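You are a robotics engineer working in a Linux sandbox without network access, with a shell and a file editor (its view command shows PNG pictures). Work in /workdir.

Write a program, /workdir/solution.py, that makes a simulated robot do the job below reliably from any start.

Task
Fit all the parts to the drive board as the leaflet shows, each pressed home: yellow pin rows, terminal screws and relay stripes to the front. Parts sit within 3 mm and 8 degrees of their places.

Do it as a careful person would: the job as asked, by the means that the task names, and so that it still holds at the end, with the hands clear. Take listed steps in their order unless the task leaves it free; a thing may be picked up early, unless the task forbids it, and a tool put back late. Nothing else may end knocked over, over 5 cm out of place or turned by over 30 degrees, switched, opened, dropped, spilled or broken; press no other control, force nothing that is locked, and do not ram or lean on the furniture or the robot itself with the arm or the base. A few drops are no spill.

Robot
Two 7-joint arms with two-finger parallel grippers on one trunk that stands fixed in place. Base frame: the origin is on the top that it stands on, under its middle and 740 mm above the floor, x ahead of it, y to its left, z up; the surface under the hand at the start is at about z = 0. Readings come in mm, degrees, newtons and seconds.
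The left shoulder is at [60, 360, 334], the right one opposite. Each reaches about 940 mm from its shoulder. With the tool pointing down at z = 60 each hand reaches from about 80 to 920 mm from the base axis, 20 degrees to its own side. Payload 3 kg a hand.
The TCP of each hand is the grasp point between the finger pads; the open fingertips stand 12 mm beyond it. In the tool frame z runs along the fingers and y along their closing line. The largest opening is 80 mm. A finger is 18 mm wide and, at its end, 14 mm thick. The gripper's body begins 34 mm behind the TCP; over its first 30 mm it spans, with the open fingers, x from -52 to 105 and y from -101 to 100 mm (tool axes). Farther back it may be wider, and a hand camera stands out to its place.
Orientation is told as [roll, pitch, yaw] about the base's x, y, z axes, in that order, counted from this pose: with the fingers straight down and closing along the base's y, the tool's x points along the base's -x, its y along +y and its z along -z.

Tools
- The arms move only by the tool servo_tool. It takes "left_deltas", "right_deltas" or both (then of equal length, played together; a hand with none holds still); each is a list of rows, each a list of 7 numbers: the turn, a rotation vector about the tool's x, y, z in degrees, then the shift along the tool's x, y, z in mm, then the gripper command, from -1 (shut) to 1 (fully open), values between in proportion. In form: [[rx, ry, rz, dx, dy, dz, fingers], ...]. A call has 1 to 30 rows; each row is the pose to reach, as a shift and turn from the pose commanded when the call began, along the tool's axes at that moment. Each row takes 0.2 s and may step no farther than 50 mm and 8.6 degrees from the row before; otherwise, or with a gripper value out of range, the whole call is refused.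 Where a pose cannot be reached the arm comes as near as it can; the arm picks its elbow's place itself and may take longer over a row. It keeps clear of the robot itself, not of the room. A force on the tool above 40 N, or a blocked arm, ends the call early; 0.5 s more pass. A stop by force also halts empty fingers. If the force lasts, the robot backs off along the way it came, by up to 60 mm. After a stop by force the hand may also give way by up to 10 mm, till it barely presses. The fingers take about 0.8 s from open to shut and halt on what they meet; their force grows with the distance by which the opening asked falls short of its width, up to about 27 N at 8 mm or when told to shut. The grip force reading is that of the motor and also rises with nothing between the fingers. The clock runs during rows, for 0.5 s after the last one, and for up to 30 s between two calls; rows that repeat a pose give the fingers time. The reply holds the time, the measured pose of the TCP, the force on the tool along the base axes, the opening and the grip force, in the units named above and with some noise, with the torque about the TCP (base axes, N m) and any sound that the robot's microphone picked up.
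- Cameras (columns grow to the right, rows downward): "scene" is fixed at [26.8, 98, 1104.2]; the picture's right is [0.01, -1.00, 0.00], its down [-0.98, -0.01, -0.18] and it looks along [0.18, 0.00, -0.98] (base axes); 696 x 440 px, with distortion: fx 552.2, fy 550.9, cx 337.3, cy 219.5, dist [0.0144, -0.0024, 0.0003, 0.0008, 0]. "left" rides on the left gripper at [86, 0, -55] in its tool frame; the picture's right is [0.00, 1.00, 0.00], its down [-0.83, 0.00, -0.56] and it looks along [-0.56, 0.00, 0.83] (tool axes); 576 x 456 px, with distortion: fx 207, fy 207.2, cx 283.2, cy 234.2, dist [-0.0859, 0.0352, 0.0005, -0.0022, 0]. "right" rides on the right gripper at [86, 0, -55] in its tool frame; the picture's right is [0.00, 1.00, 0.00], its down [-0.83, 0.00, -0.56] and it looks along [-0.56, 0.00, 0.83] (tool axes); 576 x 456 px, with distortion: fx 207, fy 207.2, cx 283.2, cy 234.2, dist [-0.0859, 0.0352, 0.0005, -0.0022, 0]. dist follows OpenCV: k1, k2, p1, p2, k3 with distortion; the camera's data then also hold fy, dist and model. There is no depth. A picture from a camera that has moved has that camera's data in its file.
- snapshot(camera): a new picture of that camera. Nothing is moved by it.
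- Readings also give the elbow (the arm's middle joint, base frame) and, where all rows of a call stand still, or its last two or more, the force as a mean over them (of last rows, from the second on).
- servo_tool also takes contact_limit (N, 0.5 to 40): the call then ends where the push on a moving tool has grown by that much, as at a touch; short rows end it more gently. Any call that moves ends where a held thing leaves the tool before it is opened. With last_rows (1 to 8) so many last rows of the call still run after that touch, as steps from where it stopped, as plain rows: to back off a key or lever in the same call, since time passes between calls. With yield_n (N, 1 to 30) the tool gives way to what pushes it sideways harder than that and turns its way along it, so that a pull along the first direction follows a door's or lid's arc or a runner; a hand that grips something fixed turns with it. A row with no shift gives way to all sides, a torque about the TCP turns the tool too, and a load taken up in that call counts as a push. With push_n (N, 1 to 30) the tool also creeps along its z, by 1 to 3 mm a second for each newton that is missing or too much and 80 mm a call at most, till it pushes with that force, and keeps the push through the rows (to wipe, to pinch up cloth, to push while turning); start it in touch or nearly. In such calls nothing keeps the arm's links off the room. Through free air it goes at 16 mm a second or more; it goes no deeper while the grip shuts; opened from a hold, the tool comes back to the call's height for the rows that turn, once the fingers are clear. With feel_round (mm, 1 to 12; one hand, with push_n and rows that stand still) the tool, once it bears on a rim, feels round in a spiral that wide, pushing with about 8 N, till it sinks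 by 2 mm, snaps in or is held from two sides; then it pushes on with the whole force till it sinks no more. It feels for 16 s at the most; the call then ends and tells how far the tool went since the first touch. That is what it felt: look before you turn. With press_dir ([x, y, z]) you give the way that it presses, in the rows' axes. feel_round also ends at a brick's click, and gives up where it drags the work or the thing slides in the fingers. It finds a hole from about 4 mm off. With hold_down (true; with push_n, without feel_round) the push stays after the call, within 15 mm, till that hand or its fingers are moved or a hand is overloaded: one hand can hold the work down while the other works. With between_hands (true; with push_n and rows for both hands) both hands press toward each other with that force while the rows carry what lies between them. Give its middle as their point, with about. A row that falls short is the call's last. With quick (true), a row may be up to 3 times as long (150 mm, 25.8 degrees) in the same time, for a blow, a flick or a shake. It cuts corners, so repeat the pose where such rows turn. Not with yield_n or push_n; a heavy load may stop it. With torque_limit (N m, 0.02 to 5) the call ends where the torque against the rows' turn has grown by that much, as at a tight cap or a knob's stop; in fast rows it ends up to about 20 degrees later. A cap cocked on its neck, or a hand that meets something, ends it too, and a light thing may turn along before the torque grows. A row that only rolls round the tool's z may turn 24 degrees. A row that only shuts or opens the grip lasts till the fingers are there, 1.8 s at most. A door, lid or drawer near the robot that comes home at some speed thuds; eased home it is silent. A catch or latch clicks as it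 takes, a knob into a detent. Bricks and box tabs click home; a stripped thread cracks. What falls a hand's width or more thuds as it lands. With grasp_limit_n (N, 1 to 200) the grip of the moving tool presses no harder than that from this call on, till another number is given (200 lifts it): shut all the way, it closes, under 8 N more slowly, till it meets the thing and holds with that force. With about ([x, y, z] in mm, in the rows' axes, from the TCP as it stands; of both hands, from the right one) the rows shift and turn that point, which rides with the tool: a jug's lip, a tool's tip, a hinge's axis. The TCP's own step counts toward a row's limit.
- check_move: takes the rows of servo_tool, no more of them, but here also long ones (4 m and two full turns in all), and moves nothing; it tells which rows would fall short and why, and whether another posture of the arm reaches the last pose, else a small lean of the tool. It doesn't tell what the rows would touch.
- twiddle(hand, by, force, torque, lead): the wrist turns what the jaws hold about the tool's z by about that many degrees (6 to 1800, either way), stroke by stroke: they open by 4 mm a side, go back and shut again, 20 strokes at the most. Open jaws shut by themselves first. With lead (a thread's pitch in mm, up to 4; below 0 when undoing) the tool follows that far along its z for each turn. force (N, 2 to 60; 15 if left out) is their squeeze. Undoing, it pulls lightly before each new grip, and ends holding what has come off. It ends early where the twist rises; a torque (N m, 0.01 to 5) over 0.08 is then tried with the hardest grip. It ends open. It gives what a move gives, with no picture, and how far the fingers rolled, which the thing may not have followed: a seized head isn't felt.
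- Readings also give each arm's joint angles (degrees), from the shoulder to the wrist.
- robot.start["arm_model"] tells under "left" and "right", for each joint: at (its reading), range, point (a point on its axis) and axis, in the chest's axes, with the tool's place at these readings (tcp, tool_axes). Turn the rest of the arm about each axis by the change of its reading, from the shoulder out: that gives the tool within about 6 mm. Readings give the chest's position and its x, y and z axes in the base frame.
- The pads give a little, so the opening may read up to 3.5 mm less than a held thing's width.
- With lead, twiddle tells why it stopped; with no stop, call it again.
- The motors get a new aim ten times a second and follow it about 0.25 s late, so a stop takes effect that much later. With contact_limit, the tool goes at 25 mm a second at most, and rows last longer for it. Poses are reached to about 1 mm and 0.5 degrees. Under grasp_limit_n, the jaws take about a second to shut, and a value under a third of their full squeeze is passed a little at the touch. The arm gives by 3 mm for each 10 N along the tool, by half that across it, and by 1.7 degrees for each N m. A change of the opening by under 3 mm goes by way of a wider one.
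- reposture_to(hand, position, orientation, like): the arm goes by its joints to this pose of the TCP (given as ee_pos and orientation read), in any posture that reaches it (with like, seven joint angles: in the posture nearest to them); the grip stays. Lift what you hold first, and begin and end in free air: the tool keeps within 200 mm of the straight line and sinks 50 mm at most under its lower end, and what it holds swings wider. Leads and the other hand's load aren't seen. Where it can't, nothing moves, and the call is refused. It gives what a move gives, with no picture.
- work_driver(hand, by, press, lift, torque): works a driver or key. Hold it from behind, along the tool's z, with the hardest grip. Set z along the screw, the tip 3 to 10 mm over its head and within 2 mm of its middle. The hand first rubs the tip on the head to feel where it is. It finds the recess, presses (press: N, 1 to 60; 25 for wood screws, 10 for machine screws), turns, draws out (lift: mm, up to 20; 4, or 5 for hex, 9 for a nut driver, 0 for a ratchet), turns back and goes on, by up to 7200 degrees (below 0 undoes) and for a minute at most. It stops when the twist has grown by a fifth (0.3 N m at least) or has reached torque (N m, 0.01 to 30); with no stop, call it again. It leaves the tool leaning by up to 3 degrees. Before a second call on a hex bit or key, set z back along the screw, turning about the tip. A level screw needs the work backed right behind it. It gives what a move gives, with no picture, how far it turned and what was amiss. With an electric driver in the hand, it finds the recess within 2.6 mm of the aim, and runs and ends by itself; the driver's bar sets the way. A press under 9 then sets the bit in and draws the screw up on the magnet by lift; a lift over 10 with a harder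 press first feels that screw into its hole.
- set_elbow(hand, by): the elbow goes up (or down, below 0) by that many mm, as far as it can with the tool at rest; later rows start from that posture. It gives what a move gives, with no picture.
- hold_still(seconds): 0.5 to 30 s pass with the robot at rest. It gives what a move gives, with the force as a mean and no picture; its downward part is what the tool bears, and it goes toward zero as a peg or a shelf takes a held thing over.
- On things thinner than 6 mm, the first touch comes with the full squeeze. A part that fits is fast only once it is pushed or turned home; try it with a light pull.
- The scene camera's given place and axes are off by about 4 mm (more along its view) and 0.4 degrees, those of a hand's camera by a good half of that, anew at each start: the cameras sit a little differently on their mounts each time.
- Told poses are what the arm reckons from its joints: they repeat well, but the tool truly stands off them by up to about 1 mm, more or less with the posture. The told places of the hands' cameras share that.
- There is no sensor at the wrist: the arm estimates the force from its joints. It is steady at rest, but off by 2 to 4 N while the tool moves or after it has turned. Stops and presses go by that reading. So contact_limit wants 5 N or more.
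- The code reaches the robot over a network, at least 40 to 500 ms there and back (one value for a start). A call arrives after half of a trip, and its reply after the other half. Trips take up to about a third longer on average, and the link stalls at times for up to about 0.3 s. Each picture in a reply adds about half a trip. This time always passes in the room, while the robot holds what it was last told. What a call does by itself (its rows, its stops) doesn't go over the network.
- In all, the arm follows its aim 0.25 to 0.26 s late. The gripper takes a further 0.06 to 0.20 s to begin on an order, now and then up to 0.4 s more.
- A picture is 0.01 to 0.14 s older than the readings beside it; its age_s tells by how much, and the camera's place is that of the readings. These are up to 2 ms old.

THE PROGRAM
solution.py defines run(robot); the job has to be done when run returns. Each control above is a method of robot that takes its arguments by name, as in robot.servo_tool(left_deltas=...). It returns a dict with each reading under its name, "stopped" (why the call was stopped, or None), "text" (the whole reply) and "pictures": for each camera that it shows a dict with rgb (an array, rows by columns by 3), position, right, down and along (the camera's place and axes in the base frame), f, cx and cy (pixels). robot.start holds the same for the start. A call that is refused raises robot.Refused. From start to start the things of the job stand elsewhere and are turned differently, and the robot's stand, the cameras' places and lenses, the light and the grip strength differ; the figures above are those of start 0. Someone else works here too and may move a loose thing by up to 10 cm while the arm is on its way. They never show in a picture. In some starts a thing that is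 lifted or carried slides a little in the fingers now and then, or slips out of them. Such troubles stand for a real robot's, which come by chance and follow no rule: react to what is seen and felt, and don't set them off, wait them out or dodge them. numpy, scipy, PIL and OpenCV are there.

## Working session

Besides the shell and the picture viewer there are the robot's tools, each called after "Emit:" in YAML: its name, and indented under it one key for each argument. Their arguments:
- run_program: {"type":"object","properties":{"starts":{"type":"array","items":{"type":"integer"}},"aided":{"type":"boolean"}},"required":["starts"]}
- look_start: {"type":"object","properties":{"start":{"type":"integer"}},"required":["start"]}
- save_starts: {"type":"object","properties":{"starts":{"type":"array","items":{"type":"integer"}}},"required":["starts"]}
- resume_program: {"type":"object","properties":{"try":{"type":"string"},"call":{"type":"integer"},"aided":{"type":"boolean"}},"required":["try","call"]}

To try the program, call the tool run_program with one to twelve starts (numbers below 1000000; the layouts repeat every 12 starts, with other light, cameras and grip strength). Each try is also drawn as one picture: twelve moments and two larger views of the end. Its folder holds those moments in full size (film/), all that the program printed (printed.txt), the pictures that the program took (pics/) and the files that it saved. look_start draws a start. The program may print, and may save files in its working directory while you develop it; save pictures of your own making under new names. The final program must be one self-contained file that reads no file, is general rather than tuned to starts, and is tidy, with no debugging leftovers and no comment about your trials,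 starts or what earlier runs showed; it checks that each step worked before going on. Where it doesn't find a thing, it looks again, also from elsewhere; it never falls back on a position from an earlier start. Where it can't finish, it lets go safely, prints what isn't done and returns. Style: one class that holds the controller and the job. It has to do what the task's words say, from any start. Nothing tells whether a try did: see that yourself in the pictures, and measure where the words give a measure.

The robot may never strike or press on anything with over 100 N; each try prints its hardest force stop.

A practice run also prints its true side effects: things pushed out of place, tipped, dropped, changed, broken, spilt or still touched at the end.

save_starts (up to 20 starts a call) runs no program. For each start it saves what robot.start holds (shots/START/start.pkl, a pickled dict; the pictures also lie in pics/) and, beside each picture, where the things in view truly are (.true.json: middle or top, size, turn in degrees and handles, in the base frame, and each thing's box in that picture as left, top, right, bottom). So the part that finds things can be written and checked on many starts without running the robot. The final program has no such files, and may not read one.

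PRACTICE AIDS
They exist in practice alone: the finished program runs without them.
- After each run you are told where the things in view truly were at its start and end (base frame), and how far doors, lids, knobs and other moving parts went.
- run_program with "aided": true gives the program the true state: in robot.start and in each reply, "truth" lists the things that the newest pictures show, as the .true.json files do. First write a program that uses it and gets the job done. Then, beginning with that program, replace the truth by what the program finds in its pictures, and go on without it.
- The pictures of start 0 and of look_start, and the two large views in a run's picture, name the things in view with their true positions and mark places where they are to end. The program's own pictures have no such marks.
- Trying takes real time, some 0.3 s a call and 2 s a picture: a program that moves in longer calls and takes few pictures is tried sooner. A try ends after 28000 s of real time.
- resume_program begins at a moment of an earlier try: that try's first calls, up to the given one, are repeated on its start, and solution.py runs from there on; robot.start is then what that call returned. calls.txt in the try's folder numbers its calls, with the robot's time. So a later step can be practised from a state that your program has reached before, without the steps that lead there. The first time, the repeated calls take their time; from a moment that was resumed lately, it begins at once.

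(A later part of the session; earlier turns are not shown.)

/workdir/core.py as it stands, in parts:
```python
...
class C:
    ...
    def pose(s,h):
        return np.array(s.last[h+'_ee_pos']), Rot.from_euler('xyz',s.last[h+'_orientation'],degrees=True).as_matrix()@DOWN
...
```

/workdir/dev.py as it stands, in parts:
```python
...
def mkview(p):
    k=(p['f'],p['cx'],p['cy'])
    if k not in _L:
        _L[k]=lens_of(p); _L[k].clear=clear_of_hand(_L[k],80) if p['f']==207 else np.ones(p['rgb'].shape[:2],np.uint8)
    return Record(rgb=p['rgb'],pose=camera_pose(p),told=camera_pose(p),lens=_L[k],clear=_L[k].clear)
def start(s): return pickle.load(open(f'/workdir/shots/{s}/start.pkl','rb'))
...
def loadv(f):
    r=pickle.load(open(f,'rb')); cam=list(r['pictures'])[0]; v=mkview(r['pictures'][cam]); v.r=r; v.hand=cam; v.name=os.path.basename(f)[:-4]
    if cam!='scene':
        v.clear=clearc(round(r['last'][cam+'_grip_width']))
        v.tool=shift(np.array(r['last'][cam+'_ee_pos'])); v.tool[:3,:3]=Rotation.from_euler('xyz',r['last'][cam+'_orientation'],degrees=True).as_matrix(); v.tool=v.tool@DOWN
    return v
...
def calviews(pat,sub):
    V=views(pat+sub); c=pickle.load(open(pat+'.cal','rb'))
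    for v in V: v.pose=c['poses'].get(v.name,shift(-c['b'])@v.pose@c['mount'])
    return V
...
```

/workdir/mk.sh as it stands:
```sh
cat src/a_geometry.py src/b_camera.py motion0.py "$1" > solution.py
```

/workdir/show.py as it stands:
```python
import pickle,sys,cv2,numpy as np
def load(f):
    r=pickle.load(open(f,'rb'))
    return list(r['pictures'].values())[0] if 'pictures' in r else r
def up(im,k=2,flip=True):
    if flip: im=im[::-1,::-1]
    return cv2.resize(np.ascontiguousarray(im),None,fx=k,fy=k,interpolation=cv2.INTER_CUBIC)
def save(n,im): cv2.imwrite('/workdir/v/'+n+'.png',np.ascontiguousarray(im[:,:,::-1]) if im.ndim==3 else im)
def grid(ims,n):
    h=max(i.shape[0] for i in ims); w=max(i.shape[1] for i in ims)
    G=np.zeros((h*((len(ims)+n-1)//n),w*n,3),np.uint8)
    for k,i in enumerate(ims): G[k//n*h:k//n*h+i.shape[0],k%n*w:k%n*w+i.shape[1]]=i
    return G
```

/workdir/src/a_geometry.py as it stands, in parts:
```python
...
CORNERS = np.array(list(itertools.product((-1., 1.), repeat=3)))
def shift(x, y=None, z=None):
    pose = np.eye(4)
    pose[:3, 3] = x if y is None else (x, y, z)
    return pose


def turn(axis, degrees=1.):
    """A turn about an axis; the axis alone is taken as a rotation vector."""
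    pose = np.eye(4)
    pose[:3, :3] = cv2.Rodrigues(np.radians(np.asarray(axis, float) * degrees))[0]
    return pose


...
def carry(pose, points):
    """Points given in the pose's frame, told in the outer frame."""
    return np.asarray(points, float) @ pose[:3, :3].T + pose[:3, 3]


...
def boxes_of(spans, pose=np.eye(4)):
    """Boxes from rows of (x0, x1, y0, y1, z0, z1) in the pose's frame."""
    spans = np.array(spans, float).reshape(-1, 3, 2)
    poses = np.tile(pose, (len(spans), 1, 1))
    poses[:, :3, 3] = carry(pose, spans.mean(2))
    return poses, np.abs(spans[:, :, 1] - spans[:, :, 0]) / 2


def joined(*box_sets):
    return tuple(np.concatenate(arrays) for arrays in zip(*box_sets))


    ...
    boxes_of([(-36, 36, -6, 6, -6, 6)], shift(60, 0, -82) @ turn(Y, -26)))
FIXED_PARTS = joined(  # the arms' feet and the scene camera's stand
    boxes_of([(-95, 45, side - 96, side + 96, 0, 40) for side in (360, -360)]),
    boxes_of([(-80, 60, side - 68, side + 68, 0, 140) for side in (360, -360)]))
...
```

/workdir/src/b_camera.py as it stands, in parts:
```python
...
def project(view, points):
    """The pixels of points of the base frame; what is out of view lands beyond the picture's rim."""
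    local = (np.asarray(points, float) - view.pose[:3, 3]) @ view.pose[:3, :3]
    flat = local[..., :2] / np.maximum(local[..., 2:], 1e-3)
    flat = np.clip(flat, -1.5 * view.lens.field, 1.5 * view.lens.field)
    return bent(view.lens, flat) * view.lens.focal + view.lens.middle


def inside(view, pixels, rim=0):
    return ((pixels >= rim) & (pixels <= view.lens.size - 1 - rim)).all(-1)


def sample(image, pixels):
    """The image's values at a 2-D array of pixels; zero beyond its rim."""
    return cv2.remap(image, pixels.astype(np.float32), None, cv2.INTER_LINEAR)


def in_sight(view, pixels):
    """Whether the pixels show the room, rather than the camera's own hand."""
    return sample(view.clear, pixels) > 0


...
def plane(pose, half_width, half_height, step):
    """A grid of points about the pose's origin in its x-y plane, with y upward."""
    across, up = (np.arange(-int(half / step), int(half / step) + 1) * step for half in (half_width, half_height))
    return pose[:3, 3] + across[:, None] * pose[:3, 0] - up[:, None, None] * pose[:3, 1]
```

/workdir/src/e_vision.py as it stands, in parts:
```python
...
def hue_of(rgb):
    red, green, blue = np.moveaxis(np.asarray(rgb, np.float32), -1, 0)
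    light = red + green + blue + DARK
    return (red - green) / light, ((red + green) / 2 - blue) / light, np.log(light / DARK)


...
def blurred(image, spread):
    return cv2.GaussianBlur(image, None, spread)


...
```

View /workdir/v/a.png

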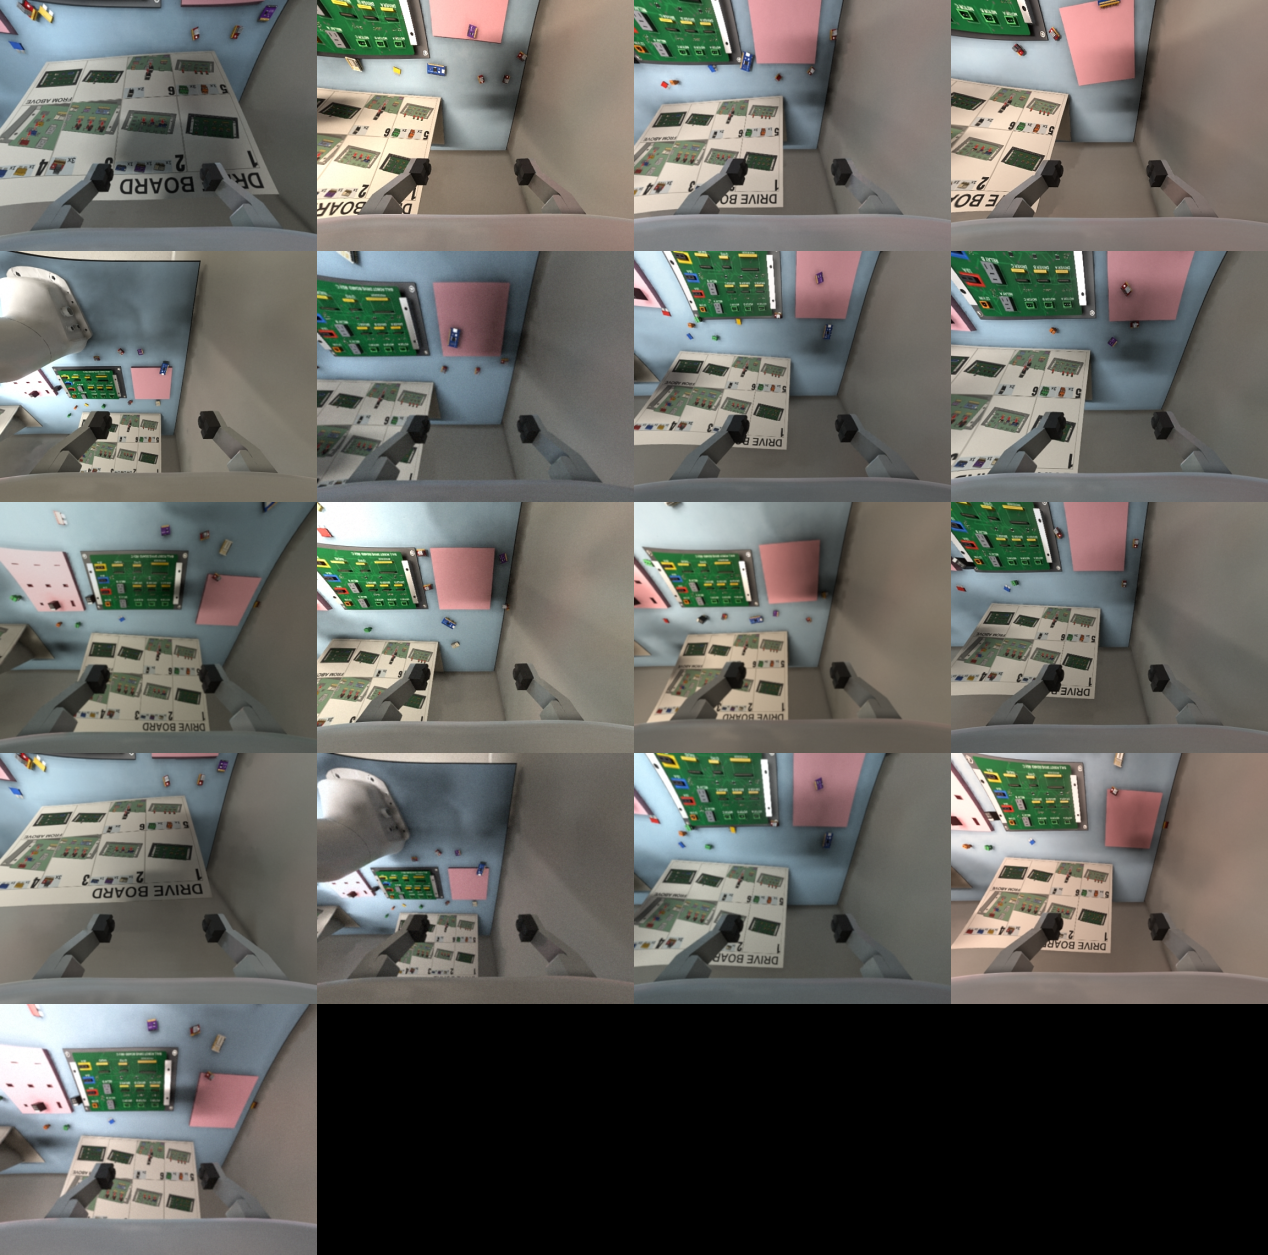

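```bash
cd /workdir && df -h . | tail -1; cat > a.py <<'E'
from dev import *
V=[loadv(f'runs/011_start{s}/park_scene.pkl') for s in (36,40,43,45)]+[mkview(start(s)['pictures']['scene']) for s in (0,3,8,11)]
B=boxes_of([(-105,85,-24,24,50,85),(-45,45,-45,45,0,10),(-92,-68,-12,12,85,500)])
ims=[]
for v in V:
    w=Record(**vars(v)); k=3
    im=cv2.resize((255*(v.rgb/255)**.55).astype(np.uint8),None,fx=k,fy=k,interpolation=cv2.INTER_CUBIC)
    for P,h in zip(*B):
        px=((project(v,carry(P,CORNERS*h))+.5)*k).astype(int)
        for i in range(8):
            for j in range(i):
                if abs(CORNERS[i]-CORNERS[j]).sum()==2: cv2.line(im,tuple(px[i]),tuple(px[j]),(255,255,0),1)
    c=project(v,[0,0,40])*k
    ims.append(cv2.resize(cv2.getRectSubPix(im,(540,540),tuple(map(float,c))),(360,360),interpolation=cv2.INTER_AREA))
save('a',grid(ims,4))
E
python3 a.py
```

```text
/dev/vda        252G  1.9G   80G   3% /
```

View /workdir/v/a.png

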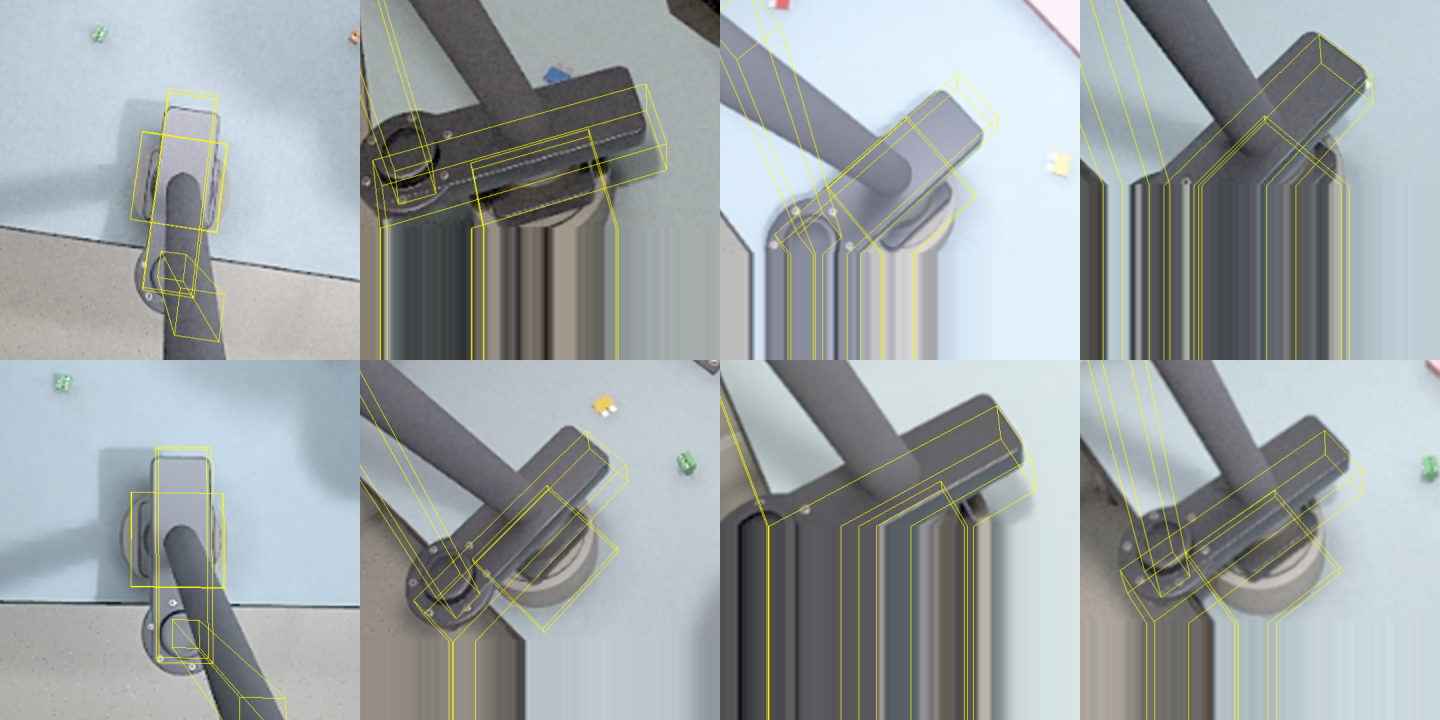

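```bash
cd /workdir && sed -i 's/^B=boxes_of.*/B=joined(boxes_of([(-118,72,-26,26,76,104),(-50,50,-50,50,0,30),(-45,45,-38,38,0,76)]),boxes_of([(-16,16,-16,16,0,500)],shift(0,0,100)@turn(Y,-14)))/' a.py && python3 a.py
```

```text
(no output)
```

View /workdir/v/a.png

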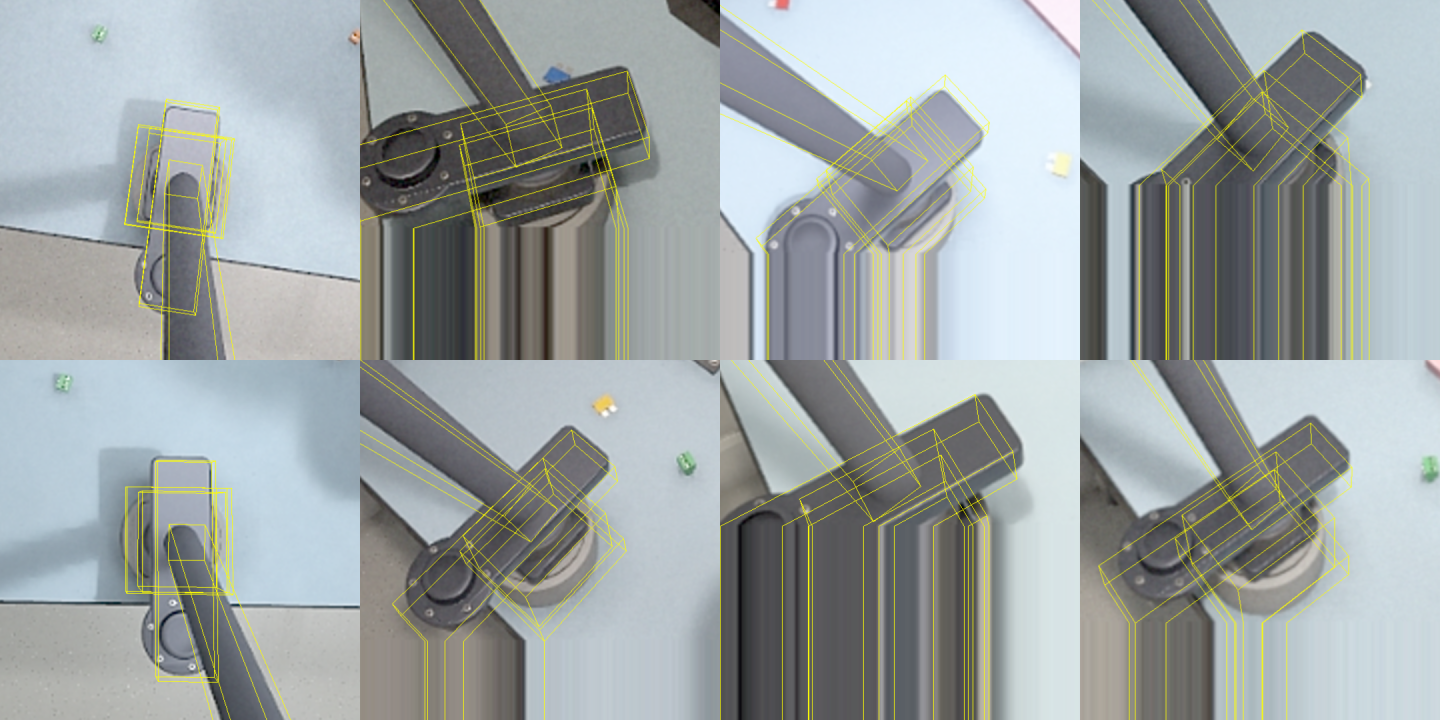

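```bash
cd /workdir && python3 - <<'E'
import re
p='src/a_geometry.py'; s=open(p).read()
s=s.replace("""FIXED_PARTS = joined(  # the arms' feet and the scene camera's stand
""","""FIXED_PARTS = joined(  # the trunk and the arms' feet
    boxes_of([(-125, 73, -27, 27, 76, 106), (-50, 50, -50, 50, 0, 30), (-45, 45, -38, 38, 0, 76)]),
    boxes_of([(-19, 19, -19, 19, 0, 1200)], shift(0, 0, 100) @ turn(Y, -14)),
""")
open(p,'w').write(s)
E
cat > a.py <<'E'
from dev import *
WALL=[550,550,550,550,800,650,750,700,750,650,650,650]
for s in sorted(map(int,os.listdir('shots'))):
    st=start(s); w=WALL[s%12]; o=[]
    for c in ('left','right','scene'):
        v=mkview(st['pictures'][c]); a,b,l=hue_of(blurred(v.rgb,1.2)); B=-(a+b)
        for P in (plane(shift(300,w-400,0),170,380,8),plane(shift(400,w+60,0),300,50,8)):
            px=project(v,P); m=in_sight(v,px); x=sample(B,px)[m]
            o.append((np.percentile(x,(50,70,90) if P.shape[0]>50 else (50,99))*100).round().astype(int) if len(x)>30 else '-')
        o.append('|')
    print(s,*o)
E
python3 a.py
```

```text
0 [11 12 12] [-2 -1] | [10 11 12] - | [11 12 13] [1 3] |
1 [ 2  3 17] [-9 -7] | [ 5  5 20] - | [6 7 9] [-4 -1] |
2 [ 7  7 20] [-4 -3] | [6 6 7] - | [7 8 9] [-3  1] |
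3 [3 4 5] [-9 -5] | [6 7 7] - | [ 6  6 10] [-6 -1] |
4 [ 6  8 14] [-5 -4] | [7 7 7] - | [-2 -2  8] [-3 -3] |
5 [10 11 24] [-2 -1] | [8 8 9] [-4 -3] | [ 8  8 12] [-4 -1] |
6 [ 8  9 15] [-4 -2] | [ 9 10 10] - | [ 7  8 11] [-5 -3] |
7 [ 8  9 14] [-3 -2] | [ 7 10 11] - | [ 5 10 11] [0 1] |
8 [ 7  7 11] [-5 -3] | [4 5 5] - | [5 5 6] [-6 -1] |
9 [ 5  6 19] [-5 -4] | [ 6  7 23] [-3 -3] | [3 4 7] [-6 -4] |
10 [ 3  3 12] [-8 -7] | [4 5 5] - | [ 6  7 10] [-4  3] |
11 [ 7  8 21] [-4 -2] | [6 7 7] - | [ 6  7 10] [-5  4] |
12 [8 9 9] [-4 -3] | [6 7 7] - | [5 6 8] [-7 -2] |
16 [ 7  9 10] [-4 -2] | [5 5 5] - | [-4 -3  6] [-5 -4] |
18 [10 10 17] [-2  0] | [10 10 10] - | [12 13 18] [3 3] |
20 [1 2 9] [-10  -9] | [7 8 8] - | [3 4 6] [-6 -1] |
32 [ 6  7 10] [-6 -4] | [7 7 8] - | [5 7 9] [-4  4] |
```

```bash
cd /workdir && ls runs/011_start45/pics | head -30; ls runs/008_start12/pics | wc -l; ls runs/008_start12/*.pkl | wc -l; cut -c1-260 runs/011_start45/log.txt | head -12; python3 - <<'E'
from dev import *
v=loadv('runs/011_start45/park_left.pkl')
for f in sorted(glob.glob('runs/011_start45/pics/*left.png'))[:3]:
    im=cv2.imread(f)[...,::-1]; print(f,im.shape,np.abs(im.astype(int)-v.rgb).max())
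print({k:(x if k!='rgb' else 0) for k,x in v.r['pictures']['left'].items()})
print(v.r['last']['text'])
E
```

```text
000_left.json
000_left.png
000_right.json
000_right.png
000_scene.json
000_scene.png
006_left.json
006_left.png
007_right.json
007_right.png
008_scene.json
008_scene.png
010_right.json
010_right.png
016_left.json
016_left.png
018_left.json
018_left.png
020_left.json
020_left.png
023_left.json
023_left.png
025_left.json
025_left.png
110
52
reposture_to left [478.6, 359.4, 662.3] [0.1, -0.2, -0.1] [-0.6, -15.2, 0.6, 85.2, 0.0, 109.7, -0.1] F [-0.4, 0.6, 0.2] w 79.9 0.1 None t 2.8 0.93  ('dq', array([-0.6, -0.2,  0.6,  0.2,  0. , -0.3, -0.1]))
servo_tool left [478.7, 359.7, 662.1] [0.1, -0.2, -0.1] [-0.6, -15.1, 0.6, 85.2, 0.1, 109.7, -0.1] F [-0.4, 0.3, -0.3] w 0.0 33.4 None t 4.2 0.41  
reposture_to right [478.1, -360.0, 663.1] [0.1, -0.1, 0.1] [-0.1, -15.1, 0.0, 85.0, 0.2, 110.0, -0.2] F [-1.1, -1.2, 1.5] w 79.9 0.1 None t 6.5 0.74  ('dq', array([-0.1, -0.1,  0. ,  0. ,  0.2,  0. , -0.2]))
servo_tool right [478.1, -359.9, 662.6] [0.1, 0.0, 0.2] [-0.1, -15.1, 0.0, 85.1, 0.1, 110.0, -0.2] F [-1.7, -0.6, 1.6] w 0.0 33.2 None t 8.1 0.75  
reposture_to right [380.4, 347.3, 343.7] [0.1, -17.0, 90.1] [45.8, 36.6, 26.4, 72.4, -9.7, 58.5, -20.8] F [0.4, -4.3, -2.0] w 0.0 33.8 None t 11.6 0.93  ('dq', array([-1. ,  0.2,  1.4, -0. , -0.8,  0.2,  0.2]))
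reposture_to right [478.9, -359.3, 662.4] [0.1, 0.1, 0.1] [0.3, -14.9, -0.2, 84.9, 0.1, 110.1, 0.1] F [-1.5, -0.5, 0.4] w 0.0 33.0 None t 14.7 0.93  ('dq', array([ 0.3,  0.1, -0.2, -0.1,  0.1,  0.1,  0.1]))
reposture_to left [440.5, 37.3, 505.2] [-9.5, 3.6, -134.4] [24.6, -4.5, 16.5, 96.5, -2.8, 97.0, -93.2] F [-0.5, -1.6, 0.0] w 0.0 33.3 None t 17.7 1.23  ('dq', array([ 0.3,  0.1, -0.2, -0.1, -0.1,  0.2, -0.1]))
reposture_to left [149.8, -152.2, 342.8] [0.1, -16.9, 89.9] [44.5, 6.2, 38.0, 108.2, -5.9, 83.7, -185.7] F [0.7, -0.4, -0.2] w 0.0 33.1 None t 20.6 1.03  ('dq', array([-4.9,  0.2,  5.1,  0.1, -0.5, -0.1,  0.3]))
reposture_to left [311.6, -180.8, 343.0] [-0.1, -17.1, 135.3] [36.0, 21.3, 32.7, 89.7, -4.6, 88.0, -155.5] F [-1.5, -1.5, 0.7] w 0.0 33.3 None t 22.3 0.59  ('dq', array([-0.8,  0.3,  1.1, -0.2, -0.4,  0.2,  0.5]))
reposture_to left [80.3, 69.5, 342.5] [0.2, -17.0, 134.9] [54.0, -41.6, 21.8, 150.2, 21.2, 86.0, -161.0] F [-0.6, -2.1, 0.0] w 0.0 33.5 None t 25.0 0.86  ('dq', array([ 2.2,  0.5, -1.8,  0.3, -0.9, -0.6,  1. ]))
reposture_to left [311.4, 69.5, 343.0] [0.1, -16.9, 134.9] [36.2, -18.7, 11.3, 134.2, 4.2, 81.2, -179.9] F [-0.9, -1.3, -1.0] w 0.0 33.2 None t 26.8 0.7  ('dq', array([ 1.1,  0.1, -1.1, -0. , -0.2, -0.1,  0.1]))
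reposture_to left [531.0, 70.0, 342.8] [0.0, -17.0, 135.2] [17.5, 11.2, 16.7, 100.5, -6.2, 85.5, -189.0] F [-0.5, -1.8, 0.1] w 0.0 32.9 None t 28.8 0.65  ('dq', array([ 0.5, -0.1, -0.7,  0. ,  0.2, -0.1,  0. ]))
runs/011_start45/pics/000_left.png (456, 576, 3) 255
runs/011_start45/pics/006_left.png (456, 576, 3) 0
runs/011_start45/pics/016_left.png (456, 576, 3) 221
{'position': array([391.6, 360.7, 716. ]), 'right': array([0., 1., 0.]), 'down': array([ 0.83, -0.  ,  0.56]), 'along': array([ 0.56, -0.  , -0.83]), 'f': 207.0, 'cx': 283.2, 'cy': 234.2, 'fy': 207.2, 'dist': array([-0.09,  0.04,  0.  , -0.  ,  0.  ]), 'model': 'radial', 'age_s': 0.036, 'rgb': 0}
time: 8.1
left_ee_pos: [478.1, 360.2, 662.2]
left_orientation: [0.1, -0.2, -0.1]
left_force: [-0.1, -0.5, -0.1]
left_mean force: [0.08, -0.52, -0.2]
left_ft_torque: [-0.02, 0.02, 0.05]
left_grip_width: 0.0
left_grasp_force: 33.1
left_joint angles: [-0.7, -15.2, 0.5, 85.3, 0.1, 109.8, -0.2]
left_elbow: [57.0, 358.9, 660.9]
right_ee_pos: [478.1, -359.9, 662.6]
right_orientation: [0.1, 0.0, 0.2]
right_force: [-1.7, -0.6, 1.6]
right_mean force: [-1.54, -0.7, 1.91]
right_ft_torque: [0.19, -0.32, 0.07]
right_grip_width: 0.0
right_grasp_force: 33.2
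right_joint angles: [-0.1, -15.1, 0.0, 85.1, 0.1, 110.0, -0.2]
right_elbow: [56.9, -359.9, 661.2]
right joints allow a turn about the tool's z of: [120.0, -210.0]
chest position: [0.0, -0.0, 334.0]
chest axes: [[1.0, 0.0, 0.0], [0.0, 1.0, 0.0], [0.0, 0.0, 1.0]]
```

```bash
cd /workdir && cat > a.py <<'E'
from dev import *
V=calviews('runs/008_start12/right','_br*')+calviews('runs/008_start12/right','_cal*')
print([v.name for v in V])
board=shift(320,140,21.5)@turn(Z,-90)
B=boxes_of([(-142,142,-85,85,-21.5,-15.5),(-112,112,-75,75,-1.6,0),(111,126,-56,56,-15.5,3),(-126,-111,-56,56,-15.5,3)],board)
def wire(v,B,k=2):
    im=cv2.resize((255*(v.rgb/255)**.6).astype(np.uint8),None,fx=k,fy=k,interpolation=cv2.INTER_CUBIC)
    for P,h in zip(*B):
        C=carry(P,CORNERS*h)
        for i in range(8):
            for j in range(i):
                if abs(CORNERS[i]-CORNERS[j]).sum()==2:
                    px=project(v,np.linspace(C[i],C[j],int(np.linalg.norm(C[i]-C[j])/1.5)+2)); px=((px[inside(v,px)]+.5)*k).astype(int); im[px[:,1],px[:,0]]=(255,0,255)
    return im
V.sort(key=lambda v:v.pose[2,3])
print([v.pose[:3,3].round() for v in V])
save('a',grid([wire(v,B)[100:700,200:950] for v in V[:2]+V[-2:]],2))
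E
python3 a.py
```

```text
['right_cal0', 'right_cal1', 'right_cal2', 'right_cal3', 'right_cal4', 'right_cal5', 'right_cal6']
[array([396., 142., 179.]), array([374., 197., 179.]), array([321.,  66., 180.]), array([320., 219., 180.]), array([266., 197., 180.]), array([267.,  89., 180.]), array([244., 142., 180.])]
```

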